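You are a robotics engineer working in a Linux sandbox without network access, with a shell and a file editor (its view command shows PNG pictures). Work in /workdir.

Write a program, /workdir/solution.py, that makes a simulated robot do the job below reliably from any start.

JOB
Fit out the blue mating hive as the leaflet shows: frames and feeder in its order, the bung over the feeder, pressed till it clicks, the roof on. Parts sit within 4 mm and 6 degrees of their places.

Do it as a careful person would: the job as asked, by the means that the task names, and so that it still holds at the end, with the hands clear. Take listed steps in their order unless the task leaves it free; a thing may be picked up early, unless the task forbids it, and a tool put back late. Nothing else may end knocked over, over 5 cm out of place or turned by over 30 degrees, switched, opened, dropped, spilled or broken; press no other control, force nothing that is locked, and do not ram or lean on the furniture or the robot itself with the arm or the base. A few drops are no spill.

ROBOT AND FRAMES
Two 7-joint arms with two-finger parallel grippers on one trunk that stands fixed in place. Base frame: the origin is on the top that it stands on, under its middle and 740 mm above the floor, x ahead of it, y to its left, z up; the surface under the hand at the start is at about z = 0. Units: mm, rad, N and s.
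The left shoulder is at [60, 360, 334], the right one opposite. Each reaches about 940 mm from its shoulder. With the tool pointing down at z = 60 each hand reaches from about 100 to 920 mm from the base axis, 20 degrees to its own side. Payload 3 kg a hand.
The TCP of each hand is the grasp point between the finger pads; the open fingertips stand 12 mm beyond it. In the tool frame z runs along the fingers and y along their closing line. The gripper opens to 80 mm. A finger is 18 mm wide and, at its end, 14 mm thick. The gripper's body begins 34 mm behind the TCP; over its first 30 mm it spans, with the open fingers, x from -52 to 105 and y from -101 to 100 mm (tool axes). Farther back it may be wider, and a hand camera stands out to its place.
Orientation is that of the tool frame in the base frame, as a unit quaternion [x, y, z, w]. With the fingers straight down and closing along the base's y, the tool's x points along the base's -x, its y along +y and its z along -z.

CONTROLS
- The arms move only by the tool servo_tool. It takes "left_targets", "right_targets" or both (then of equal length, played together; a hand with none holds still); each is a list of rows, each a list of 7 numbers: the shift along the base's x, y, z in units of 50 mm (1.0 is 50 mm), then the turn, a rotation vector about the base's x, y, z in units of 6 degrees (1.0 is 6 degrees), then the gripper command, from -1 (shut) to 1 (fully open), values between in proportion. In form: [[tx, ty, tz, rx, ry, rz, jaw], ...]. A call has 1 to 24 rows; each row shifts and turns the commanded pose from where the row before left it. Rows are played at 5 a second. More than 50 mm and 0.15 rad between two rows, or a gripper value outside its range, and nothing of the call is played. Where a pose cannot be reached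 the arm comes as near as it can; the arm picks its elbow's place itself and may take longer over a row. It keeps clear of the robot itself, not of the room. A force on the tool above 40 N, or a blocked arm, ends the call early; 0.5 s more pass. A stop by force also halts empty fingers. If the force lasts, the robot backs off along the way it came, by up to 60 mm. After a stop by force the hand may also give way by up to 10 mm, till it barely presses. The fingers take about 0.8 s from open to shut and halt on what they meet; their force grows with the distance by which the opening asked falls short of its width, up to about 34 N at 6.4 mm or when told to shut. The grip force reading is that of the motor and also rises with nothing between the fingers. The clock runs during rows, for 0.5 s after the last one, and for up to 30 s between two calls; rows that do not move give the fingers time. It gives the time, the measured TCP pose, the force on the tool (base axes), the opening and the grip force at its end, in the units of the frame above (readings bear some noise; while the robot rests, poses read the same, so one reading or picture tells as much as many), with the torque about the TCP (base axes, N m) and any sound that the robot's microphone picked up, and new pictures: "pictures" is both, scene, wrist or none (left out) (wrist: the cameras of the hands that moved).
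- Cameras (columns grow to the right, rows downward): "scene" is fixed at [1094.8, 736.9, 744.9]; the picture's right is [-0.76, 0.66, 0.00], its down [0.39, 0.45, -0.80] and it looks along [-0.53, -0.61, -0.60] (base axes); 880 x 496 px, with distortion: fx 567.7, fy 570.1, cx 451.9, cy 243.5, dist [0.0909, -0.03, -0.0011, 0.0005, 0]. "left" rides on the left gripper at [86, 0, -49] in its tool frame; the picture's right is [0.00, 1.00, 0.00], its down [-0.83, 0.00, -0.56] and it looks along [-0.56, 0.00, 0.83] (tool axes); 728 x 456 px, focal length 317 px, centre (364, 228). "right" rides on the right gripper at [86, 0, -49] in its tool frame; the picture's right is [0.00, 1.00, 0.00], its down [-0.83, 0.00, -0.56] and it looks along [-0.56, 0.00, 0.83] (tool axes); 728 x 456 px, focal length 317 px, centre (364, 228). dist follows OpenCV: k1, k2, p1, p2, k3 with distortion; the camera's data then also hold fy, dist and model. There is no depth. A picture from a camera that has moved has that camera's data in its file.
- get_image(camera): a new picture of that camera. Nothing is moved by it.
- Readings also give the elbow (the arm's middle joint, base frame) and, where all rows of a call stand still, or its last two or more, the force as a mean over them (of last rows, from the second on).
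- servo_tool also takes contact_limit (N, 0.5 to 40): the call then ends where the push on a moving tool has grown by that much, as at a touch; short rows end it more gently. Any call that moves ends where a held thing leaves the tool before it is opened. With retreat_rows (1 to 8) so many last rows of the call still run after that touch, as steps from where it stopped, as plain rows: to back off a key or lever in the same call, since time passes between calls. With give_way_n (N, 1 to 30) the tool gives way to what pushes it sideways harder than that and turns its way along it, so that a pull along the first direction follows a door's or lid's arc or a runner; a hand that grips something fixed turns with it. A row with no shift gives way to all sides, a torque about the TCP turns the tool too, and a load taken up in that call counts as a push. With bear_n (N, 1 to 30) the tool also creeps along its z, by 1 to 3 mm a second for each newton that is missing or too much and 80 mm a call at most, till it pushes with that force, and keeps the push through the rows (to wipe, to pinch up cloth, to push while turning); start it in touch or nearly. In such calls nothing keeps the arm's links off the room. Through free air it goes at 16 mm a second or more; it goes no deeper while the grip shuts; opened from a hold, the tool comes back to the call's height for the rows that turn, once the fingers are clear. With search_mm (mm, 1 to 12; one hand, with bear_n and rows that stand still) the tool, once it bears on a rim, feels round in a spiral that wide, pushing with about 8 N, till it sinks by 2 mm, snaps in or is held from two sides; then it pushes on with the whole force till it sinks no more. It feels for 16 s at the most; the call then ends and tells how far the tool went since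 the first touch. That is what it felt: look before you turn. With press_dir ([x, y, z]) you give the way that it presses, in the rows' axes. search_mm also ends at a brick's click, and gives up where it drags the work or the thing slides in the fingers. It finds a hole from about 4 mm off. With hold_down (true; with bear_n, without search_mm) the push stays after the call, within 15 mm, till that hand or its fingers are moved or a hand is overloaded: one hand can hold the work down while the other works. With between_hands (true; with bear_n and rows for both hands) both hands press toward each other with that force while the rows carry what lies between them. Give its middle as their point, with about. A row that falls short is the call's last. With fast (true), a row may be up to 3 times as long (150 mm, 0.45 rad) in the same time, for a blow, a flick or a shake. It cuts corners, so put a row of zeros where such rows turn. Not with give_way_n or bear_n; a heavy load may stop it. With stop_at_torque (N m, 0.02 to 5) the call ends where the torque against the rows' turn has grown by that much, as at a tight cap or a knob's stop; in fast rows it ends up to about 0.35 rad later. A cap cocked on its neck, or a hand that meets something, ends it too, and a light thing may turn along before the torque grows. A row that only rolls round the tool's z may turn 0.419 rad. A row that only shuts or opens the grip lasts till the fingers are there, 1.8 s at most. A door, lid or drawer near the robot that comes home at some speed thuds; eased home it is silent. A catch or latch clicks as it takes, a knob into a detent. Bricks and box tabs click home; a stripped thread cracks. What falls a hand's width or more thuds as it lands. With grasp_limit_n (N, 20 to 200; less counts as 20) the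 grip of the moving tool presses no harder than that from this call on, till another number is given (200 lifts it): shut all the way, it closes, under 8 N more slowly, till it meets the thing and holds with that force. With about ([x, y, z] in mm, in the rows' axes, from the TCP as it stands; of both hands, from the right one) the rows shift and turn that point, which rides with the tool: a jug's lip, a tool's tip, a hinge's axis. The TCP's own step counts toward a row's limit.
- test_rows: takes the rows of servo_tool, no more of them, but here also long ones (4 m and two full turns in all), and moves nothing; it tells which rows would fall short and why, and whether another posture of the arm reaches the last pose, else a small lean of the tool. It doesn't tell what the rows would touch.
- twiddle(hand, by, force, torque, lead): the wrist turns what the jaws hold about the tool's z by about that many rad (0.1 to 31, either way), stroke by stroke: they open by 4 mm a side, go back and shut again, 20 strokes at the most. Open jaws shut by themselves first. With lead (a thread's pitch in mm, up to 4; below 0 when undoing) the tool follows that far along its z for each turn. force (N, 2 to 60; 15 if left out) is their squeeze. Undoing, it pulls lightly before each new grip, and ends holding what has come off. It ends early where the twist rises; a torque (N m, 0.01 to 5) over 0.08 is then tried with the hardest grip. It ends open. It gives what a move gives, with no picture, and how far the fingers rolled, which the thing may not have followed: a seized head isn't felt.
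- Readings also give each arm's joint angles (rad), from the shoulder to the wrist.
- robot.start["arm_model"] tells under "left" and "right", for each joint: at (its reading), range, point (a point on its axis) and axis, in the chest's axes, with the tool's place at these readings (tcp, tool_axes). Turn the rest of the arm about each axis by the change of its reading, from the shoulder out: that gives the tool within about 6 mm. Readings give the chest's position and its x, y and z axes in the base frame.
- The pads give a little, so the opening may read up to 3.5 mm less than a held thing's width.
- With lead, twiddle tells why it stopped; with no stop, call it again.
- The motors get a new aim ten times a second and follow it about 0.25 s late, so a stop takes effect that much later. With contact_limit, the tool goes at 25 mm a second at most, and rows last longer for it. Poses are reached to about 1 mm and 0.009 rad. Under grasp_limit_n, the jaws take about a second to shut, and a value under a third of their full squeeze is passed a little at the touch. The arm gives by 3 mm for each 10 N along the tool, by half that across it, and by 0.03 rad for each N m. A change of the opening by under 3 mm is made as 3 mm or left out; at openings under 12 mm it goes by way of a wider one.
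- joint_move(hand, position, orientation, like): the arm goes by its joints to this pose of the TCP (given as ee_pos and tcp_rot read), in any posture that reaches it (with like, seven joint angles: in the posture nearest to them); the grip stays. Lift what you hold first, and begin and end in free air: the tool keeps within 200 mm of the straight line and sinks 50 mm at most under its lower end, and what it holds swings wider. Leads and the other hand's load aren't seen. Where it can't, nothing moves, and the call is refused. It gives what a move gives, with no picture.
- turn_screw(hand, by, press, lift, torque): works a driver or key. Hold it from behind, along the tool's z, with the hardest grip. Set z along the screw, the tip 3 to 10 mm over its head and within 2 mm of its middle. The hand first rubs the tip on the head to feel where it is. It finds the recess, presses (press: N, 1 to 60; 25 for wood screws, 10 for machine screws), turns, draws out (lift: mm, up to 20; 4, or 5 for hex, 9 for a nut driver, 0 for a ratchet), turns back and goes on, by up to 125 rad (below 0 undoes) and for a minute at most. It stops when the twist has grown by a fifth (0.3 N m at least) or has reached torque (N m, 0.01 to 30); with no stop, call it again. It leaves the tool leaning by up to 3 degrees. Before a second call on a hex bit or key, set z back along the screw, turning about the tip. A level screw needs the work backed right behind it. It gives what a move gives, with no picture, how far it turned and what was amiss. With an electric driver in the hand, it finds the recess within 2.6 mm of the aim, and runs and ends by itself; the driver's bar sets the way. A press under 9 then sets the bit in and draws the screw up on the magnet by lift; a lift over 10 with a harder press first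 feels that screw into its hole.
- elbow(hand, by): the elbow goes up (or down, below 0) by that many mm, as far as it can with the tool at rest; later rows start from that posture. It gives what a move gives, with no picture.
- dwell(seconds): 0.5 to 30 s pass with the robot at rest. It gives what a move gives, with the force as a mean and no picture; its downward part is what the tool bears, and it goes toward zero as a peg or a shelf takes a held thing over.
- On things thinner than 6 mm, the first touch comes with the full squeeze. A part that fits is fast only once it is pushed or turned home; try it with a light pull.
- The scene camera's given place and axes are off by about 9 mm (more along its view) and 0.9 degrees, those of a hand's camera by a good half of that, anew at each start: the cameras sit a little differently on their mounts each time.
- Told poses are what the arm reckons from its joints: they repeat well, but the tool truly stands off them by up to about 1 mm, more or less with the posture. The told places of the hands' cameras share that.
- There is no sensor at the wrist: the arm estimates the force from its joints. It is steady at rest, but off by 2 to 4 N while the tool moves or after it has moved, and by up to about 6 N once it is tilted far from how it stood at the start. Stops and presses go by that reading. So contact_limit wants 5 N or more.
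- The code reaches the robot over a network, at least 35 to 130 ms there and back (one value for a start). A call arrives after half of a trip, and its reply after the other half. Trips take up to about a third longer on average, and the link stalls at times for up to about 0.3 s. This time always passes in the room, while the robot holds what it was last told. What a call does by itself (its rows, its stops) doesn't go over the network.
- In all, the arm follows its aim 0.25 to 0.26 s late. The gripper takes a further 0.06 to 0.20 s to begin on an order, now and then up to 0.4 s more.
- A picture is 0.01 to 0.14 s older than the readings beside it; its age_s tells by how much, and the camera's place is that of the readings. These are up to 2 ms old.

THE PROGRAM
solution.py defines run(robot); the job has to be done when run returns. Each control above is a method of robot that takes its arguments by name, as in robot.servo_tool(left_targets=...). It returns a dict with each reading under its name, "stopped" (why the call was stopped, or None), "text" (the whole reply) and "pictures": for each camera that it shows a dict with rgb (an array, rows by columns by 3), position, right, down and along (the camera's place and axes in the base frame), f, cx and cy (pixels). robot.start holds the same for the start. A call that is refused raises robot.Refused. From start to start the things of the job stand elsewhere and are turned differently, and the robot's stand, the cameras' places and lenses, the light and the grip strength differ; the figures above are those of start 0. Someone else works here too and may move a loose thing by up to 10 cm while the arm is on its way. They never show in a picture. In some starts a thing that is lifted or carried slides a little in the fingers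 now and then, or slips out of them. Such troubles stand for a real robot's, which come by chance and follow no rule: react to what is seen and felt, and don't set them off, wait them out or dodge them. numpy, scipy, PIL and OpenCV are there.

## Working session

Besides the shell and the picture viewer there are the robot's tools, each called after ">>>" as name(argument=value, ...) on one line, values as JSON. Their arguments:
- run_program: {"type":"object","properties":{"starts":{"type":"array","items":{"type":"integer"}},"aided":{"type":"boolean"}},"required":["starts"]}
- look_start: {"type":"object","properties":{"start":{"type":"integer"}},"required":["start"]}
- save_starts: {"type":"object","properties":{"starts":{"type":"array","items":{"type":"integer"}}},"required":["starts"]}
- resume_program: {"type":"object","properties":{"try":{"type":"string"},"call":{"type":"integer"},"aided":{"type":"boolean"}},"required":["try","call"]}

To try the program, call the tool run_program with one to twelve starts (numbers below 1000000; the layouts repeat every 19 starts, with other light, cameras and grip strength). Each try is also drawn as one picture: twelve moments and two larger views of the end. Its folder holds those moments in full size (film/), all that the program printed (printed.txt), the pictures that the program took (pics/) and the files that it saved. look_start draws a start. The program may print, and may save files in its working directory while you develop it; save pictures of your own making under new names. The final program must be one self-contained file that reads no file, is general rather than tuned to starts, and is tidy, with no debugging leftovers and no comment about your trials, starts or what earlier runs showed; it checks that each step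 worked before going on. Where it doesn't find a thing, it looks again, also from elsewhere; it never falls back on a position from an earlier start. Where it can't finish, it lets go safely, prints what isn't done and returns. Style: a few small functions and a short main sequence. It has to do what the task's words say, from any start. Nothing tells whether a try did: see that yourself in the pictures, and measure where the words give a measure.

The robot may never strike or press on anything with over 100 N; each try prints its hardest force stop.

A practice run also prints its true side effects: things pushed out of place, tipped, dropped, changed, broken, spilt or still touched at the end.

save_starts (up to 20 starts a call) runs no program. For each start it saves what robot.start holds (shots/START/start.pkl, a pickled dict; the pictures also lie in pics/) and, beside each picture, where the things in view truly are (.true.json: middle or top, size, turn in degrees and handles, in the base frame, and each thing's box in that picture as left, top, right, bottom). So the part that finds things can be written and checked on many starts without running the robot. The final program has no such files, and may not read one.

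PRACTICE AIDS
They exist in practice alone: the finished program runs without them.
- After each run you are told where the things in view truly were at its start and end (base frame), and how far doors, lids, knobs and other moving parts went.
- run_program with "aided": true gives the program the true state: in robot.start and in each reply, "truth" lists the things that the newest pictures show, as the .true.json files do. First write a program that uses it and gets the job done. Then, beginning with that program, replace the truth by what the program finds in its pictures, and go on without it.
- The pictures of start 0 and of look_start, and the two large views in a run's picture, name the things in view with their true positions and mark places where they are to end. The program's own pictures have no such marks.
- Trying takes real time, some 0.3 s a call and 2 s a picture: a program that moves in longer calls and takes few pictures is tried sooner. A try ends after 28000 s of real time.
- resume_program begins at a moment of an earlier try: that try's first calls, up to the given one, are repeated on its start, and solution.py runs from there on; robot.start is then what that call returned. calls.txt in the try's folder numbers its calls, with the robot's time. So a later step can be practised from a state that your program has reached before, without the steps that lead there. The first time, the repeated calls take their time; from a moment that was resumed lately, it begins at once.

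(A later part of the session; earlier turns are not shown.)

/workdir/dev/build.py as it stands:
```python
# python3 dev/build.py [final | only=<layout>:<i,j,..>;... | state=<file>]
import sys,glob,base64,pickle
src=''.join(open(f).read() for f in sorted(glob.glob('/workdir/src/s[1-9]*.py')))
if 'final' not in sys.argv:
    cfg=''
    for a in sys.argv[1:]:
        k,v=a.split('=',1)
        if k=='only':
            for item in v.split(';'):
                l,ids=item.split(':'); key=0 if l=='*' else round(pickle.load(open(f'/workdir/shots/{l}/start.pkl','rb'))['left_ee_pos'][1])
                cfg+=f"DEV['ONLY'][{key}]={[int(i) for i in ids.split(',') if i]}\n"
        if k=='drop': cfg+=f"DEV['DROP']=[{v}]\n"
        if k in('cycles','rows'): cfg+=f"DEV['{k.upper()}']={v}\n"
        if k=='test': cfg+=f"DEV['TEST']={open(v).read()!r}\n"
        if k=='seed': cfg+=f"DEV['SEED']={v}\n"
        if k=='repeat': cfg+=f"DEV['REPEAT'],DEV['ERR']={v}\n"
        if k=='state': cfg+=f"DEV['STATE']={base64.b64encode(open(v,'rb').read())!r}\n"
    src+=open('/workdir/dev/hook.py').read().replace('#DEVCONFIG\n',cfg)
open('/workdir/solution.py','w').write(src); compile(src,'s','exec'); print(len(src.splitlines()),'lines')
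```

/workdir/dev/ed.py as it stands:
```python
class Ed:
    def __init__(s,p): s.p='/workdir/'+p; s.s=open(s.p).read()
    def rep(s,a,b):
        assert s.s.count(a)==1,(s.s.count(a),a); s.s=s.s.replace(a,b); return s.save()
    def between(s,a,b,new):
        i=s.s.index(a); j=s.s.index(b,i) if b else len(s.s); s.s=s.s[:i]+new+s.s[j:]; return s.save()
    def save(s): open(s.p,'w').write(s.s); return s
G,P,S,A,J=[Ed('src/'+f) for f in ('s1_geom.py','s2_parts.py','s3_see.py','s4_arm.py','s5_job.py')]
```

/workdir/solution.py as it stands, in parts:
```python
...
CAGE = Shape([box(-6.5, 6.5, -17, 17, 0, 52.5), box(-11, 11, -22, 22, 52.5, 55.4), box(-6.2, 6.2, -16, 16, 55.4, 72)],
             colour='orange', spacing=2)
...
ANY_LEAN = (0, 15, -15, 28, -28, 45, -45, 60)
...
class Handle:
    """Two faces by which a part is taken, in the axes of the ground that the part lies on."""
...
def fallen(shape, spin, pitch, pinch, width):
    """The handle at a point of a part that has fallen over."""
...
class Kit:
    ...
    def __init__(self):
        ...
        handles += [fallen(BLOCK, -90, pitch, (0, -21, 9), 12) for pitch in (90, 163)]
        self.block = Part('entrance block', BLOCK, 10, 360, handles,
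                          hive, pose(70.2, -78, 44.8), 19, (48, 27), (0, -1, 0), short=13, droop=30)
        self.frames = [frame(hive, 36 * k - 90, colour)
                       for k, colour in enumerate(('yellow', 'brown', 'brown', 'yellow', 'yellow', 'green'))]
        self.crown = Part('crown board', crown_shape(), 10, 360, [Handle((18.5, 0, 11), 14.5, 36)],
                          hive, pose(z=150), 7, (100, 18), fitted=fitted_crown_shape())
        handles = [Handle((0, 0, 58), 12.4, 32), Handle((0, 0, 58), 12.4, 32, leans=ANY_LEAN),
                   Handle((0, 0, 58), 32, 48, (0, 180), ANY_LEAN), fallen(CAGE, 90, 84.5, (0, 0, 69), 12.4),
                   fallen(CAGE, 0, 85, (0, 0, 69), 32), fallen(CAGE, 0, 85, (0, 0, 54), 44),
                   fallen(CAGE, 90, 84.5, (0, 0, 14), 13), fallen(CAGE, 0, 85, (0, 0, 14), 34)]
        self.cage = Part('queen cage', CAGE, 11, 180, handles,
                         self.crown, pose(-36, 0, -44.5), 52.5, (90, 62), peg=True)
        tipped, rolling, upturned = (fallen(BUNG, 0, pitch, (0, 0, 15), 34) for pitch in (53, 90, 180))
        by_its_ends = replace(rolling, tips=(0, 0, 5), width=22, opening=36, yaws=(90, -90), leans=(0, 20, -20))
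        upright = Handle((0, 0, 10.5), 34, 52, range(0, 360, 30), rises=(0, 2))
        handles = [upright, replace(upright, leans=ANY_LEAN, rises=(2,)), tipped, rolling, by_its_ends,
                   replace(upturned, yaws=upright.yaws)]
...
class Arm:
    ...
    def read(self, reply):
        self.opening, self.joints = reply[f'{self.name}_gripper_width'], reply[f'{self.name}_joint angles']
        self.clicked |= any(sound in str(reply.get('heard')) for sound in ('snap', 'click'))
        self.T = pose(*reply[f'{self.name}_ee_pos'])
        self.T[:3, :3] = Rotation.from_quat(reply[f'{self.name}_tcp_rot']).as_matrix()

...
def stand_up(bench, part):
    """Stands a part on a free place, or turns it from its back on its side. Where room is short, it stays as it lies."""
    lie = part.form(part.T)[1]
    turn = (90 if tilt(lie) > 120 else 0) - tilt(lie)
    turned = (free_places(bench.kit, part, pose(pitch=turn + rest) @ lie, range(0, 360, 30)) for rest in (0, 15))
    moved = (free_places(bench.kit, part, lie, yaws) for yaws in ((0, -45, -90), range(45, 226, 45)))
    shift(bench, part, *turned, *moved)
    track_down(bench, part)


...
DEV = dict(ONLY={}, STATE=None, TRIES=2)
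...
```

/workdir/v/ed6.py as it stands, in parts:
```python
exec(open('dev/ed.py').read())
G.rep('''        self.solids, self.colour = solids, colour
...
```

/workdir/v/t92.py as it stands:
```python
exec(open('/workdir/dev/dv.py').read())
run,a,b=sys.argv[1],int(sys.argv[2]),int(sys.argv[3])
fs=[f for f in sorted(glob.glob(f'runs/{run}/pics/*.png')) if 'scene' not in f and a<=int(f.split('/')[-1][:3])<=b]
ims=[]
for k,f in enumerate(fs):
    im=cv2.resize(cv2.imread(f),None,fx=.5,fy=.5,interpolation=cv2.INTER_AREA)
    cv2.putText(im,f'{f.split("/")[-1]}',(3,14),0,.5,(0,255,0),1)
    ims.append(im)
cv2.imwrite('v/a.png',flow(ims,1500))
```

```bash
cd /workdir; awk '/--- body 7/{c++} c==1' runs/035_start207/trace.txt | grep -v "park\|untwist" | head -62 | cut -c1-200
```

```text
--- body 7
#65 t658 shift>take>send>travel r15 {'fast': True} [618.5  34.9 143.8 121.2 -45.2   0.3] F [-0.3  0.5  0.1] w 48.0 
#66 shift>take>confirm PIC right
    put confirm queen cage [618.7  34.6   9.8 120.5   0.3   0.0] mark 0.71
#67 t660 shift>take><genexpr>>reach_down>move r2  [618.7  35.9 116.8 120.5 -44.6   0.1] F [-0.7  0.1 -0.2] w 48.0 
#68 t662 shift>take><genexpr>>reach_down>feel r7 {'contact_limit': 9} [618.9  35.4  83.0 120.5 -44.6   0.1] F [0.9 1.9 0.7] w 48.0 
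#69 t664 shift>take>fingers r1  [618.8  35.3  82.7 120.4 -44.7   0.2] F [0.8 2.0 0.7] w 33.3 
#70 t665 shift>take r3  [619.1  34.9 107.2 120.5 -44.7  -0.0] F [-0.1  0.4  0.5] w 33.3 
#71 t670 shift>set_down>travel r24  [637.9 -44.2  92.1  10.0  17.5  -0.3] F [ 0.1  0.2 -1.6] w 33.3 
#72 t674 shift>set_down>travel r12  [645.3 -73.1  46.9 -30.0  40.2  -0.1] F [ 0.6 -0.7 -0.4] w 33.3 
#73 t677 shift>set_down>feel r11 {'contact_limit': 7} [647.6 -73.7  25.3 -30.0  39.7  -0.3] F [ 0.9 -0.4  1.0] w 33.3 {'stopped': "stopped in row 11 (right hand): the force on the tool changed by as m
#74 t678 shift>set_down>let_go>release>fingers r1  [646.6 -74.4  25.5 -30.0  39.7  -0.3] F [1.4 0.0 0.2] w 48.3 
#75 t679 shift>set_down>let_go>move r4  [652.6 -77.5  93.0 -30.0  39.7  -0.3] F [0.7 0.5 0.3] w 48.3 
#78 t688 track_down>look_down>send>travel l10 {'fast': True} [609.6 359.7 450.2 -45.0  -0.3  -0.0] F [-0.9 -1.1  1.3] w 80.0 
#80 t693 track_down>look_down>send>travel l13 {'fast': True} [532.6 -41.5 285.0   0.1  15.1  -0.1] F [ 0.0 -2.1 -0.1] w 80.0 
#81 track_down>look_down PIC left
#84 t708 track_down>look_again>look_down>send>travel r10 {'fast': True} [ 611.0 -359.5  450.2   44.7    0.1    0.1] F [-1.1  0.8 -0.9] w 80.0 
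#86 t712 track_down>look_again>look_down>send>travel r11 {'fast': True} [ 616.0 -145.6  277.0   -0.1   30.1   -0.0] F [-0.8 -1.2 -1.2] w 80.0 
#87 track_down>look_again>look_down PIC right
    put track_down queen cage [584.9 -36.1  15.5  44.4  75.2  72.7] mark 0.79
#90 t742 shift>take>send>travel l10 {'fast': True} [610.7 359.7 449.7 -45.0  -0.1  -0.1] F [-1.5  0.1 -0.8] w 54.1 
#92 t747 shift>take>send>travel l17 {'fast': True} [597.4 -42.4  83.4 152.5  -0.6   0.1] F [-0.3 -0.2 -0.7] w 54.1 
#93 shift>take>confirm PIC left
    put confirm queen cage [585.3 -37.5  16.0   1.8  80.5  31.2] mark 0.64
#94 t753 shift>take>send>travel l6 {'fast': True} [596.8 -44.3  85.0 150.7   3.4  -0.2] F [ 0.3 -0.3 -0.4] w 54.1 
#95 shift>take>confirm PIC left
    put confirm queen cage [585.2 -37.7  16.3   1.0  80.4  30.2] mark 0.71
#96 t754 shift>take><genexpr>>reach_down>move l2  [596.9 -43.9  60.1 150.7   2.8   0.1] F [-0.2 -0.3 -0.8] w 54.1 
#97 t757 shift>take><genexpr>>reach_down>feel l8 {'contact_limit': 9} [597.2 -43.8  25.3 151.1   3.5  -0.2] F [-0.9 -0.5 -0.6] w 54.1 
#98 t758 shift>take>fingers l1  [597.2 -43.8  25.2 151.1   3.6  -0.2] F [-0.9 -0.4 -0.5] w 33.3 
#99 t760 shift>take l3  [597.0 -43.3  48.8 151.1   3.5  -0.2] F [ 0.6  0.7 -0.8] w 33.3 
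#100 t762 shift>set_down>travel l11  [ 593.5  -16.0   49.6 -167.6    0.3    0.4] F [-0.6 -1.2 -0.2] w 33.3 
#101 t766 shift>set_down>feel l11 {'contact_limit': 7} [ 594.0  -16.7   27.1 -167.6    0.8    0.3] F [-1.4 -0.4 -1.0] w 33.1 {'stopped': "stopped in row 11 (left hand): the force on the tool changed b
#102 t767 shift>set_down>let_go>release>fingers l1  [ 593.5  -16.1   26.8 -167.6    0.5   -0.2] F [-0.5  0.4 -0.7] w 54.1 
#103 t768 shift>set_down>let_go>move l4  [ 593.8  -16.0   97.0 -167.6    0.5   -0.1] F [ 0.0 -1.0 -0.4] w 54.1 
#104 t773 track_down>look_down>send>travel l19 {'fast': True} [528.3 -23.5 285.4  -0.2  14.8  -0.0] F [-0.7 -2.3 -0.4] w 80.0 
#105 track_down>look_down PIC left
#108 t787 track_down>look_again>look_down>send>travel r10 {'fast': True} [ 609.6 -359.6  450.5   44.9    0.1    0.1] F [-0.1 -0.7 -1.6] w 80.0 
#110 t791 track_down>look_again>look_down>send>travel r11 {'fast': True} [ 604.4 -128.2  276.3   -0.1   29.9    0.2] F [-1.8 -0.2 -0.7] w 80.0 
#111 track_down>look_again>look_down PIC right
    put track_down queen cage [578.2 -18.8  15.6  11.8  84.5  -0.0] mark 0.88
#114 t828 stand_up>shift>take>send>travel l10 {'fast': True} [610.4 359.6 450.1 -44.7  -0.0   0.3] F [ 0.8 -1.8 -1.0] w 52.0 
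#116 t834 stand_up>shift>take>send>travel l16 {'fast': True} [ 645.9   -4.8   87.6 -168.4  -27.5    0.2] F [-0.4 -2.3 -1.4] w 52.0 
#117 stand_up>shift>take>confirm PIC left
    put confirm queen cage [579.0 -19.2  16.2  12.5  83.8   0.4] mark 0.91
#118 t836 stand_up>shift>take><genexpr>>reach_down>move l2  [ 646.0   -4.4   63.1 -167.5  -27.1   -0.3] F [-0.1 -2.1 -0.8] w 52.0 
#119 t838 stand_up>shift>take><genexpr>>reach_down>feel l7 {'contact_limit': 9} [ 645.4   -5.7   27.8 -167.8  -26.5    0.1] F [ 0.1 -2.5 -0.3] w 52.0 
#120 t839 stand_up>shift>take>fingers l1  [ 645.4   -5.7   27.9 -167.8  -26.5    0.1] F [-0.1 -2.6 -0.1] w 34.2 
#121 t840 stand_up>shift>take>let_go>release>fingers l1  [ 645.4   -5.7   27.8 -167.8  -26.5    0.1] F [-0.1 -2.5 -0.3] w 52.3 
#122 t842 stand_up>shift>take>let_go>move l4  [ 649.8   -4.5   97.0 -167.8  -26.5    0.1] F [-1.2 -3.7  0.2] w 52.3 
#123 t847 track_down>look_down>send>travel l20 {'fast': True} [527.0 -22.4 286.0  -0.3  15.1  -0.3] F [ 0.7 -1.5 -0.7] w 80.0 
#124 track_down>look_down PIC left
#127 t861 track_down>look_again>look_down>send>travel r10 {'fast': True} [ 609.7 -358.8  449.5   44.9   -0.4    0.1] F [-0.2 -0.1 -0.4] w 80.0 
#129 t865 track_down>look_again>look_down>send>travel r11 {'fast': True} [ 608.8 -137.9  276.9    0.2   30.1    0.2] F [ 0.2 -1.6 -0.9] w 80.0 
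#130 track_down>look_again>look_down PIC right
    put track_down queen cage [577.2 -29.9  14.8  20.4  85.2  -0.6] mark 0.81
--- body 6
#133 t897 track_down>look_down>send>travel l10 {'fast': True} [609.7 360.7 450.0 -44.9   0.1  -0.3] F [-0.9 -0.1 -0.4] w 80.0 
#135 t902 track_down>look_down>send>travel l13 {'fast': True} [525.0 -33.6 284.9   0.3  15.2   0.1] F [ 0.0 -1.8 -0.5] w 80.0 
#136 track_down>look_down PIC left
#139 t916 track_down>look_again>look_down>send>travel r10 {'fast': True} [ 610.5 -360.3  450.2   44.8    0.0   -0.1] F [ 0.0  0.4 -1.1] w 80.0 
#141 t919 track_down>look_again>look_down>send>travel r11 {'fast': True} [ 608.2 -137.2  277.2    0.2   30.2    0.4] F [-0.7 -0.7 -1.6] w 80.0 
```

```bash
cd /workdir; export OMP_NUM_THREADS=1; python3 - <<'E'
exec(open('dev/ed.py').read())
P.rep("Handle((0, 0, 58), 32, 48, (0, 180), ANY_LEAN)","Handle((0, 0, 58), 34, 50, (0, 180), ANY_LEAN)")
P.rep("fallen(CAGE, 0, 85, (0, 0, 69), 32)","fallen(CAGE, 0, 85, (0, 0, 69), 34)")
J.rep('''"""Stands a part on a free place, or turns it from its back on its side. Where room is short, it stays as it lies."""''',
 '''"""Takes a part to a free place: upright, or from its back on its side, or where room is short as it lies."""''')
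E
python3 dev/build.py final; awk 'length>120{print FILENAME": "FNR}' solution.py; diff v/solution_033.py solution.py; cp -r src v/src_036; grep -c "DEV\|pickle\|open(" solution.py
```

```text
1462 lines
266a267,269
> ANY_LEAN = (0, 15, -15, 28, -28, 45, -45, 60)
> 
> 
407,408c410,413
<         handles = [Handle((0, 0, 58), 12.4, 32), fallen(CAGE, 90, 84.5, (0, 0, 69), 12.4),
<                    fallen(CAGE, 0, 85, (0, 0, 69), 32), fallen(CAGE, 0, 85, (0, 0, 54), 44)]
---
>         handles = [Handle((0, 0, 58), 12.4, 32), Handle((0, 0, 58), 12.4, 32, leans=ANY_LEAN),
>                    Handle((0, 0, 58), 34, 50, (0, 180), ANY_LEAN), fallen(CAGE, 90, 84.5, (0, 0, 69), 12.4),
>                    fallen(CAGE, 0, 85, (0, 0, 69), 34), fallen(CAGE, 0, 85, (0, 0, 54), 44),
>                    fallen(CAGE, 90, 84.5, (0, 0, 14), 13), fallen(CAGE, 0, 85, (0, 0, 14), 34)]
413,414c418,420
<         handles = [Handle((0, 0, 10.5), 34, 52, range(0, 360, 30), rises=(0, 2)),
<                    tipped, rolling, upturned, by_its_ends]
---
>         upright = Handle((0, 0, 10.5), 34, 52, range(0, 360, 30), rises=(0, 2))
>         handles = [upright, replace(upright, leans=ANY_LEAN, rises=(2,)), tipped, rolling, by_its_ends,
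>                    replace(upturned, yaws=upright.yaws)]
1053c1059,1060
<         for k, goal in enumerate(goals if rooms[cant] > (0 if handle.fallen else 3) else []):
---
>         free = rooms[cant] > (0 if handle.fallen else 3) and part.shape.gap(part.T, apply(start, HAND.points)) > 2
>         for k, goal in enumerate(goals if free else []):
1171c1178
<     """Turns a fallen part upright, or from its back on its side. Where room is short, it is only brought out."""
---
>     """Takes a part to a free place: upright, or from its back on its side, or where room is short as it lies."""
1390a1398,1399
>     if not choice and part.peg:
>         return stand_up(bench, part)
0
```

>>> run_program(starts=[226,241,242,243,244,245,246,247,248,249,250,252])

```text
start 226: the program ran to its end; ended at 1612 s after 486 calls; force stops 2, the hardest at 40 N; side effects: none; picture: runs/036_start226/film.png
truly, at the start (base frame, mm): hive body middle [393.0, -20.0, 79.0], turned 93.0 degrees; floor slide middle [614.0, -55.0, 21.0], turned 2.0 degrees; entrance block middle [614.0, 89.0, 20.0], turned 92.0 degrees; yellow wax frame middle [399.0, 355.0, 69.0], turned 84.0 degrees; brown comb frame middle [391.0, 276.0, 69.0], turned 84.0 degrees; brown comb frame middle [407.0, 435.0, 69.0], turned 84.0 degrees; yellow wax frame middle [411.0, 475.0, 69.0], turned 84.0 degrees; yellow wax frame middle [395.0, 316.0, 69.0], turned 84.0 degrees; frame feeder middle [403.0, 395.0, 69.0], turned 84.0 degrees; crown board middle [603.0, 400.0, 24.0], turned 78.0 degrees; queen cage middle [641.0, -244.0, 46.0], turned -159.0 degrees; hive roof middle [521.0, -411.0, 49.0], turned -179.0 degrees; cork bung middle [477.0, -260.0, 32.0], turned 91.0 degrees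; front hive board middle [612.0, -9.0, 5.0], turned 92.0 degrees; right hive board middle [490.0, 366.0, 54.0], turned 84.0 degrees; stone dish middle [420.0, 750.0, 146.0], turned 166.0 degrees
truly, at the end (base frame, mm): hive body middle [390.0, -19.0, 79.0], turned 94.0 degrees; floor slide middle [417.0, -17.0, 31.0], turned 94.0 degrees; entrance block middle [459.0, 56.0, 54.0], turned 94.0 degrees; crown board middle [380.0, -20.0, 164.0], turned 94.0 degrees; queen cage middle [647.0, -249.0, 46.0], turned -171.0 degrees; hive roof middle [521.0, -411.0, 49.0], turned -179.0 degrees; cork bung middle [477.0, -260.0, 32.0], turned 91.0 degrees; stone dish middle [420.0, 750.0, 146.0], turned 166.0 degrees; new carrot seed tin middle [230.0, 730.0, 141.0], turned 106.0 degrees; new spinach seed tin middle [230.0, 782.0, 141.0], turned 88.0 degrees
Trying again, as something is in the way of the floor slide.
Trying again, as the right arm was held up.
Trying again, as something is in the way of the floor slide.
Trying again, as the right arm was held up.
Trying again, as something is in the way of the floor slide.
Trying again, as the queen cage is not to be seen.
Trying again, as the queen cage is not to be seen.
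Trying again, as the queen cage is not to be seen.
Stopped, as the queen cage is not to be seen. Not fitted: queen cage, bung, roof

start 241: the program ran to its end; ended at 509 s after 249 calls; force stops 0; side effects: none; picture: runs/036_start241/film.png
truly, at the start (base frame, mm): hive body middle [389.0, 241.0, 79.0], turned 89.0 degrees; floor slide middle [588.0, 121.0, 21.0], turned -5.0 degrees; entrance block middle [605.0, 264.0, 20.0], turned 85.0 degrees; yellow wax frame middle [300.0, 613.0, 69.0], turned 70.0 degrees; brown comb frame middle [272.0, 538.0, 69.0], turned 70.0 degrees; brown comb frame middle [328.0, 688.0, 69.0], turned 70.0 degrees; yellow wax frame middle [342.0, 726.0, 69.0], turned 70.0 degrees; yellow wax frame middle [286.0, 576.0, 69.0], turned 70.0 degrees; frame feeder middle [314.0, 651.0, 69.0], turned 70.0 degrees; crown board middle [514.0, 592.0, 24.0], turned -114.0 degrees; queen cage middle [641.0, -28.0, 46.0], turned 16.0 degrees; hive roof middle [546.0, -259.0, 49.0], turned 82.0 degrees; cork bung middle [458.0, -54.0, 32.0], turned 90.0 degrees; right hive board middle [391.0, 601.0, 54.0], turned 70.0 degrees; left hive board middle [498.0, -162.0, 33.0], turned 90.0 degrees; hive leaflet middle [203.0, -77.0, 133.0], turned 90.0 degrees
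truly, at the end (base frame, mm): hive body middle [387.0, 241.0, 79.0], turned 90.0 degrees; floor slide middle [414.0, 241.0, 31.0], turned 90.0 degrees; entrance block middle [462.0, 312.0, 54.0], turned 90.0 degrees; yellow wax frame middle [378.0, 295.0, 103.0], turned 90.0 degrees; frame feeder middle [378.0, 331.0, 103.0], turned 90.0 degrees; crown board middle [378.0, 241.0, 164.0], turned 90.0 degrees; queen cage middle [379.0, 205.0, 142.0], turned 90.0 degrees; hive roof middle [378.0, 242.0, 184.0], turned 90.0 degrees; cork bung middle [378.0, 331.0, 162.0], turned 59.0 degrees; right hive board middle [391.0, 601.0, 54.0], turned 70.0 degrees

start 242: the program ran to its end; ended at 561 s after 286 calls; force stops 0; side effects: none; picture: runs/036_start242/film.png
truly, at the start (base frame, mm): hive body middle [395.0, 238.0, 79.0], turned 91.0 degrees; floor slide middle [610.0, 171.0, 21.0], turned 7.0 degrees; entrance block middle [598.0, 314.0, 20.0], turned 97.0 degrees; yellow wax frame middle [401.0, 521.0, 69.0], turned 100.0 degrees; brown comb frame middle [415.0, 442.0, 69.0], turned 100.0 degrees; brown comb frame middle [388.0, 600.0, 69.0], turned 100.0 degrees; yellow wax frame middle [381.0, 639.0, 69.0], turned 100.0 degrees; yellow wax frame middle [408.0, 482.0, 69.0], turned 100.0 degrees; frame feeder middle [394.0, 560.0, 69.0], turned 100.0 degrees; crown board middle [575.0, 571.0, 24.0], turned 100.0 degrees; queen cage middle [643.0, 21.0, 46.0], turned 85.0 degrees; hive roof middle [507.0, -225.0, 49.0], turned -109.0 degrees; cork bung middle [480.0, 11.0, 32.0], turned 88.0 degrees; left hive board middle [517.0, -98.0, 33.0], turned 88.0 degrees; right hive board middle [486.0, 556.0, 54.0], turned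 100.0 degrees; front hive board middle [604.0, 216.0, 5.0], turned 97.0 degrees
truly, at the end (base frame, mm): hive body middle [393.0, 238.0, 79.0], turned 92.0 degrees; floor slide middle [420.0, 239.0, 31.0], turned 92.0 degrees; entrance block middle [465.0, 310.0, 54.0], turned 92.0 degrees; hive roof middle [385.0, 236.0, 184.0], turned -88.0 degrees; right hive board middle [487.0, 556.0, 54.0], turned 100.0 degrees

start 243: the program ran to its end; ended at 576 s after 289 calls; force stops 0; side effects: none; picture: runs/036_start243/film.png
truly, at the start (base frame, mm): hive body middle [320.0, 279.0, 79.0], turned -18.0 degrees; floor slide middle [588.0, 172.0, 21.0], turned -1.0 degrees; entrance block middle [675.0, 328.0, 19.0], turned 7.0 degrees; yellow wax frame middle [387.0, 541.0, 69.0], turned 94.0 degrees; brown comb frame middle [393.0, 462.0, 69.0], turned 94.0 degrees; brown comb frame middle [381.0, 621.0, 69.0], turned 94.0 degrees; yellow wax frame middle [378.0, 661.0, 69.0], turned 94.0 degrees; yellow wax frame middle [390.0, 502.0, 69.0], turned 94.0 degrees; frame feeder middle [384.0, 581.0, 69.0], turned 94.0 degrees; crown board middle [544.0, 636.0, 24.0], turned 94.0 degrees; queen cage middle [651.0, -33.0, 46.0], turned 175.0 degrees; hive roof middle [525.0, -257.0, 49.0], turned -61.0 degrees; cork bung middle [499.0, -45.0, 32.0], turned 87.0 degrees; right hive board middle [475.0, 568.0, 54.0], turned 94.0 degrees; front hive board middle [588.0, 218.0, 5.0], turned 89.0 degrees; left hive board middle [533.0, -155.0, 33.0], turned 87.0 degrees
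truly, at the end (base frame, mm): hive body middle [384.0, 252.0, 79.0], turned 91.0 degrees; floor slide middle [411.0, 253.0, 31.0], turned 91.0 degrees; entrance block middle [457.0, 323.0, 54.0], turned 91.0 degrees; yellow wax frame middle [374.0, 305.0, 103.0], turned 91.0 degrees; frame feeder middle [374.0, 342.0, 103.0], turned 91.0 degrees; crown board middle [374.0, 252.0, 164.0], turned 91.0 degrees; queen cage middle [375.0, 217.0, 142.0], turned 91.0 degrees; hive roof middle [375.0, 253.0, 184.0], turned -89.0 degrees; cork bung middle [373.0, 342.0, 162.0], turned 61.0 degrees; right hive board middle [475.0, 568.0, 54.0], turned 94.0 degrees

start 244: the program ran to its end; ended at 622 s after 296 calls; force stops 0; side effects: none; picture: runs/036_start244/film.png
truly, at the start (base frame, mm): hive body middle [397.0, -12.0, 79.0], turned 93.0 degrees; floor slide middle [593.0, -41.0, 21.0], turned -4.0 degrees; entrance block middle [609.0, 102.0, 20.0], turned 86.0 degrees; yellow wax frame middle [393.0, 323.0, 69.0], turned 97.0 degrees; brown comb frame middle [403.0, 243.0, 69.0], turned 97.0 degrees; brown comb frame middle [383.0, 402.0, 69.0], turned 97.0 degrees; yellow wax frame middle [378.0, 442.0, 69.0], turned 97.0 degrees; yellow wax frame middle [398.0, 283.0, 69.0], turned 97.0 degrees; frame feeder middle [388.0, 362.0, 69.0], turned 97.0 degrees; crown board middle [591.0, 372.0, 24.0], turned 89.0 degrees; queen cage middle [583.0, -245.0, 50.0], turned 84.0 degrees; hive roof middle [517.0, -391.0, 49.0], turned 174.0 degrees; cork bung middle [493.0, -235.0, 32.0], turned 84.0 degrees; right hive board middle [479.0, 354.0, 54.0], turned 97.0 degrees; front hive board middle [596.0, 5.0, 5.0], turned 86.0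 degrees; stone dish middle [420.0, 750.0, 146.0], turned 166.0 degrees
truly, at the end (base frame, mm): hive body middle [395.0, -12.0, 79.0], turned 93.0 degrees; floor slide middle [422.0, -11.0, 31.0], turned 93.0 degrees; entrance block middle [466.0, 62.0, 54.0], turned 93.0 degrees; yellow wax frame middle [383.0, 41.0, 103.0], turned 93.0 degrees; frame feeder middle [381.0, 77.0, 103.0], turned 94.0 degrees; crown board middle [386.0, -12.0, 164.0], turned 93.0 degrees; queen cage middle [388.0, -48.0, 142.0], turned 93.0 degrees; hive roof middle [386.0, -12.0, 184.0], turned -87.0 degrees; cork bung middle [381.0, 77.0, 162.0], turned 58.0 degrees; stone dish middle [420.0, 750.0, 146.0], turned 166.0 degrees; new carrot seed tin middle [230.0, 730.0, 141.0], turned 106.0 degrees; new spinach seed tin middle [230.0, 782.0, 141.0], turned 88.0 degrees

start 245: the program ran to its end; ended at 578 s after 287 calls; force stops 0; side effects: none; picture: runs/036_start245/film.png
truly, at the start (base frame, mm): hive body middle [393.0, -21.0, 79.0], turned 93.0 degrees; floor slide middle [614.0, -56.0, 21.0], turned 2.0 degrees; entrance block middle [614.0, 88.0, 20.0], turned 92.0 degrees; yellow wax frame middle [399.0, 355.0, 69.0], turned 84.0 degrees; brown comb frame middle [391.0, 276.0, 69.0], turned 84.0 degrees; brown comb frame middle [407.0, 435.0, 69.0], turned 84.0 degrees; yellow wax frame middle [411.0, 475.0, 69.0], turned 84.0 degrees; yellow wax frame middle [395.0, 316.0, 69.0], turned 84.0 degrees; frame feeder middle [403.0, 395.0, 69.0], turned 84.0 degrees; crown board middle [603.0, 400.0, 24.0], turned 78.0 degrees; queen cage middle [641.0, -244.0, 46.0], turned -159.0 degrees; hive roof middle [521.0, -411.0, 49.0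], turned -179.0 degrees; cork bung middle [477.0, -261.0, 32.0], turned 91.0 degrees; stone dish middle [420.0, 750.0, 146.0], turned 166.0 degrees; right hive board middle [490.0, 366.0, 54.0], turned 84.0 degrees; new carrot seed tin middle [230.0, 730.0, 141.0], turned 106.0 degrees
truly, at the end (base frame, mm): hive body middle [391.0, -20.0, 79.0], turned 94.0 degrees; floor slide middle [418.0, -18.0, 31.0], turned 94.0 degrees; entrance block middle [460.0, 55.0, 54.0], turned 94.0 degrees; yellow wax frame middle [378.0, 33.0, 103.0], turned 94.0 degrees; frame feeder middle [375.0, 69.0, 103.0], turned 94.0 degrees; crown board middle [382.0, -21.0, 164.0], turned 94.0 degrees; queen cage middle [384.0, -56.0, 142.0], turned -86.0 degrees; hive roof middle [381.0, -20.0, 184.0], turned -86.0 degrees; cork bung middle [375.0, 69.0, 162.0], turned 67.0 degrees; stone dish middle [420.0, 750.0, 146.0], turned 166.0 degrees; new carrot seed tin middle [230.0, 730.0, 141.0], turned 106.0 degrees

start 246: the program ran to its end; ended at 554 s after 276 calls; force stops 0; side effects: none; picture: runs/036_start246/film.png
truly, at the start (base frame, mm): hive body middle [331.0, 277.0, 79.0], turned 169.0 degrees; floor slide middle [616.0, 138.0, 21.0], turned -83.0 degrees; entrance block middle [556.0, 280.0, 20.0], turned -107.0 degrees; yellow wax frame middle [413.0, 535.0, 69.0], turned 101.0 degrees; brown comb frame middle [429.0, 457.0, 69.0], turned 101.0 degrees; brown comb frame middle [397.0, 613.0, 69.0], turned 101.0 degrees; yellow wax frame middle [389.0, 653.0, 69.0], turned 101.0 degrees; yellow wax frame middle [421.0, 496.0, 69.0], turned 101.0 degrees; frame feeder middle [405.0, 574.0, 69.0], turned 101.0 degrees; crown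 board middle [585.0, 590.0, 24.0], turned 101.0 degrees; queen cage middle [549.0, -36.0, 50.0], turned 92.0 degrees; hive roof middle [564.0, -202.0, 49.0], turned 176.0 degrees; cork bung middle [460.0, -40.0, 32.0], turned 92.0 degrees; right hive board middle [497.0, 572.0, 54.0], turned 101.0 degrees; front hive board middle [593.0, 179.0, 5.0], turned 91.0 degrees; stone dish middle [420.0, 950.0, 146.0], turned 166.0 degrees
truly, at the end (base frame, mm): hive body middle [398.0, 247.0, 79.0], turned 90.0 degrees; floor slide middle [425.0, 248.0, 31.0], turned 90.0 degrees; entrance block middle [472.0, 317.0, 54.0], turned 90.0 degrees; hive roof middle [390.0, 246.0, 184.0], turned 90.0 degrees; right hive board middle [497.0, 572.0, 54.0], turned 101.0 degrees

start 247: the program ran to its end; ended at 576 s after 277 calls; force stops 0; side effects: none; picture: runs/036_start247/film.png
truly, at the start (base frame, mm): hive body middle [410.0, -4.0, 79.0], turned 90.0 degrees; floor slide middle [612.0, -42.0, 21.0], turned -97.0 degrees; entrance block middle [620.0, 115.0, 20.0], turned 1.0 degrees; yellow wax frame middle [431.0, 294.0, 69.0], turned 98.0 degrees; brown comb frame middle [441.0, 215.0, 69.0], turned 98.0 degrees; brown comb frame middle [420.0, 374.0, 69.0], turned 98.0 degrees; yellow wax frame middle [414.0, 413.0, 69.0], turned 98.0 degrees; yellow wax frame middle [436.0, 255.0, 69.0], turned 98.0 degrees; frame feeder middle [425.0, 334.0, 69.0], turned 98.0 degrees; crown board middle [601.0, 441.0, 24.0], turned 90.0 degrees; queen cage middle [628.0, -197.0, 46.0], turned -175.0 degrees; hive roof middle [536.0, -438.0, 49.0], turned -76.0 degrees; cork bung middle [488.0, -191.0, 32.0], turned 90.0 degrees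; front hive board middle [600.0, 2.0, 5.0], turned 90.0 degrees; right hive board middle [517.0, 326.0, 54.0], turned 98.0 degrees; stone dish middle [420.0, 750.0, 146.0], turned 166.0 degrees
truly, at the end (base frame, mm): hive body middle [409.0, -4.0, 79.0], turned 91.0 degrees; floor slide middle [436.0, -3.0, 31.0], turned 91.0 degrees; entrance block middle [482.0, 67.0, 54.0], turned 91.0 degrees; frame feeder middle [398.0, 86.0, 103.0], turned 91.0 degrees; crown board middle [400.0, -4.0, 164.0], turned 91.0 degrees; queen cage middle [400.0, -40.0, 142.0], turned -89.0 degrees; hive roof middle [400.0, -3.0, 184.0], turned -89.0 degrees; cork bung middle [398.0, 86.0, 162.0], turned 125.0 degrees; stone dish middle [420.0, 750.0, 146.0], turned 166.0 degrees; new carrot seed tin middle [230.0, 730.0, 141.0], turned 106.0 degrees; new spinach seed tin middle [230.0, 782.0, 141.0], turned 88.0 degrees

start 248: the program ran to its end; ended at 509 s after 256 calls; force stops 0; side effects: none; picture: runs/036_start248/film.png
truly, at the start (base frame, mm): hive body middle [392.0, 190.0, 79.0], turned 92.0 degrees; floor slide middle [591.0, 166.0, 21.0], turned -6.0 degrees; entrance block middle [610.0, 308.0, 20.0], turned 84.0 degrees; yellow wax frame middle [389.0, 513.0, 69.0], turned 87.0 degrees; brown comb frame middle [385.0, 433.0, 69.0], turned 87.0 degrees; brown comb frame middle [393.0, 593.0, 69.0], turned 87.0 degrees; yellow wax frame middle [395.0, 633.0, 69.0], turned 87.0 degrees; yellow wax frame middle [387.0, 473.0, 69.0], turned 87.0 degrees; frame feeder middle [391.0, 553.0, 69.0], turned 87.0 degrees; crown board middle [570.0, 524.0, 24.0], turned 87.0 degrees; queen cage middle [632.0, -1.0, 46.0], turned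 -128.0 degrees; hive roof middle [571.0, -252.0, 49.0], turned 139.0 degrees; cork bung middle [473.0, -29.0, 32.0], turned 96.0 degrees; right hive board middle [480.0, 529.0, 54.0], turned 87.0 degrees; left hive board middle [524.0, -132.0, 33.0], turned 96.0 degrees; front hive board middle [595.0, 211.0, 5.0], turned 84.0 degrees
truly, at the end (base frame, mm): hive body middle [391.0, 189.0, 79.0], turned 92.0 degrees; floor slide middle [418.0, 191.0, 31.0], turned 92.0 degrees; entrance block middle [463.0, 262.0, 54.0], turned 92.0 degrees; frame feeder middle [378.0, 279.0, 103.0], turned 92.0 degrees; crown board middle [381.0, 190.0, 164.0], turned 92.0 degrees; queen cage middle [383.0, 154.0, 142.0], turned -88.0 degrees; hive roof middle [382.0, 190.0, 184.0], turned 93.0 degrees; cork bung middle [378.0, 280.0, 162.0], turned 124.0 degrees; right hive board middle [480.0, 529.0, 54.0], turned 87.0 degrees

start 249: the program ran to its end; ended at 574 s after 280 calls; force stops 0; side effects: none; picture: runs/036_start249/film.png
truly, at the start (base frame, mm): hive body middle [416.0, -93.0, 79.0], turned 90.0 degrees; floor slide middle [612.0, -145.0, 21.0], turned 2.0 degrees; entrance block middle [612.0, -1.0, 20.0], turned 92.0 degrees; yellow wax frame middle [394.0, 207.0, 69.0], turned 92.0 degrees; brown comb frame middle [397.0, 127.0, 69.0], turned 92.0 degrees; brown comb frame middle [392.0, 287.0, 69.0], turned 92.0 degrees; yellow wax frame middle [391.0, 327.0, 69.0], turned 92.0 degrees; yellow wax frame middle [395.0, 167.0, 69.0], turned 92.0 degrees; frame feeder middle [393.0, 247.0, 69.0], turned 92.0 degrees; crown board middle [602.0, 291.0, 24.0], turned 98.0 degrees; queen cage middle [649.0, -331.0,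 46.0], turned 85.0 degrees; hive roof middle [494.0, -543.0, 49.0], turned 94.0 degrees; cork bung middle [486.0, -342.0, 32.0], turned 96.0 degrees; front hive board middle [611.0, -99.0, 5.0], turned 92.0 degrees; right hive board middle [484.0, 230.0, 54.0], turned 92.0 degrees; left hive board middle [536.0, -445.0, 33.0], turned 96.0 degrees
truly, at the end (base frame, mm): hive body middle [415.0, -93.0, 79.0], turned 91.0 degrees; floor slide middle [442.0, -92.0, 31.0], turned 91.0 degrees; entrance block middle [489.0, -22.0, 54.0], turned 91.0 degrees; brown comb frame middle [406.0, -146.0, 103.0], turned 91.0 degrees; frame feeder middle [405.0, -3.0, 103.0], turned 91.0 degrees; crown board middle [406.0, -92.0, 164.0], turned 91.0 degrees; hive roof middle [407.0, -92.0, 184.0], turned 91.0 degrees; cork bung middle [405.0, -2.0, 162.0], turned 66.0 degrees; stone dish middle [420.0, 650.0, 146.0], turned 166.0 degrees; new carrot seed tin middle [230.0, 630.0, 141.0], turned 106.0 degrees; new spinach seed tin middle [230.0, 682.0, 141.0], turned 88.0 degrees; new squash seed tin middle [230.0, 734.0, 141.0], turned 85.0 degrees
Trying again, as the roof slipped out.

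start 250: the program ran to its end; ended at 500 s after 251 calls; force stops 0; side effects: none; picture: runs/036_start250/film.png
truly, at the start (base frame, mm): hive body middle [401.0, 215.0, 79.0], turned 90.0 degrees; floor slide middle [598.0, 139.0, 21.0], turned -175.0 degrees; entrance block middle [602.0, 287.0, 20.0], turned 90.0 degrees; yellow wax frame middle [404.0, 503.0, 69.0], turned 108.0 degrees; brown comb frame middle [429.0, 427.0, 69.0], turned 108.0 degrees; brown comb frame middle [379.0, 579.0, 69.0], turned 108.0 degrees; yellow wax frame middle [367.0, 617.0, 69.0], turned 108.0 degrees; yellow wax frame middle [417.0, 465.0, 69.0], turned 108.0 degrees; frame feeder middle [392.0, 541.0, 69.0], turned 108.0 degrees; crown board middle [569.0, 578.0, 24.0], turned 108.0 degrees; queen cage middle [621.0, -26.0, 46.0], turned 69.0 degrees; hive roof middle [527.0, -187.0, 49.0], turned -169.0 degrees; cork bung middle [458.0, -45.0, 32.0], turned 101.0 degrees; left hive board middle [519.0, -143.0, 33.0], turned 101.0 degrees; right hive board middle [483.0, 550.0, 54.0], turned 108.0 degrees; front hive board middle [597.0, 189.0, 5.0], turned 90.0 degrees
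truly, at the end (base frame, mm): hive body middle [400.0, 215.0, 79.0], turned 91.0 degrees; floor slide middle [427.0, 216.0, 31.0], turned 91.0 degrees; entrance block middle [474.0, 286.0, 54.0], turned 91.0 degrees; hive roof middle [391.0, 214.0, 184.0], turned -89.0 degrees; right hive board middle [483.0, 550.0, 54.0], turned 108.0 degrees

start 252: the program ran to its end; ended at 572 s after 274 calls; force stops 0; side effects: none; picture: runs/036_start252/film.png
truly, at the start (base frame, mm): hive body middle [307.0, 277.0, 79.0], turned 179.0 degrees; floor slide middle [580.0, 168.0, 21.0], turned -10.0 degrees; entrance block middle [647.0, 302.0, 20.0], turned -157.0 degrees; yellow wax frame middle [401.0, 504.0, 69.0], turned 90.0 degrees; brown comb frame middle [400.0, 424.0, 69.0], turned 90.0 degrees; brown comb frame middle [401.0, 584.0, 69.0], turned 90.0 degrees; yellow wax frame middle [401.0, 624.0, 69.0], turned 90.0 degrees; yellow wax frame middle [400.0, 464.0, 69.0], turned 90.0 degrees; frame feeder middle [401.0, 544.0, 69.0], turned 90.0 degrees; crown board middle [603.0, 521.0, 24.0], turned 96.0 degrees; queen cage middle [568.0, -49.0, 50.0], turned 93.0 degrees; hive roof middle [526.0, -203.0, 49.0], turned -177.0 degrees; cork bung middle [478.0, -53.0, 32.0], turned 93.0 degrees; front hive board middle [588.0, 213.0, 5.0], turned 80.0 degrees; left hive board middle [524.0, -159.0, 33.0], turned 93.0 degrees; right hive board middle [491.0, 523.0, 54.0], turned 90.0 degrees
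truly, at the end (base frame, mm): hive body middle [406.0, 246.0, 79.0], turned 90.0 degrees; floor slide middle [433.0, 247.0, 31.0], turned 90.0 degrees; entrance block middle [480.0, 317.0, 54.0], turned 90.0 degrees; hive roof middle [397.0, 246.0, 184.0], turned -90.0 degrees; right hive board middle [491.0, 523.0, 54.0], turned 90.0 degrees
```

```bash
cd /workdir; export OMP_NUM_THREADS=1; ls runs/036_start226/pics/*.png | sed 's/.*\///;s/.png//' | tr '\n' ' '; python3 v/t92.py 036_start226 0 105
```

```text
000_left 000_right 000_scene 002_right 005_left 011_right 013_right 016_right 025_left 027_left 030_left 038_right 046_left 049_left 067_right 082_left 089_right 092_right 095_right 103_left 110_right 112_right 115_right 129_left 136_right 138_right 141_right 148_left 155_right 157_right 160_right 174_left 180_right 182_right 185_right 194_right 196_right 208_right 215_left 221_left 223_left 232_left 235_left 241_left 243_left 248_left 251_left 257_left 259_left 264_left 266_left 273_left 275_left 281_left 283_left 290_left 292_left 297_left 299_left 306_left 308_left 313_left 315_left 321_left 323_left 329_left 331_left 337_left 339_left 344_left 346_left 349_left 351_left 353_left 355_left 358_left 360_left 366_right 369_right 375_left 377_left 380_left 382_left 388_right 391_right 397_left 399_left 401_left 404_left 406_left 408_left 410_left 417_right 419_right 425_left 428_left 430_left 432_left 438_right 441_right 447_left 449_left 451_left 454_left 456_left 458_left 460_left 467_right 469_right 475_left 477_left 479_left 482_left 488_right 490_right 496_left 499_left 501_left 503_left 505_left 507_left 509_left 516_right 518_right 524_left 526_left 529_left 531_left 537_right 539_right 
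```

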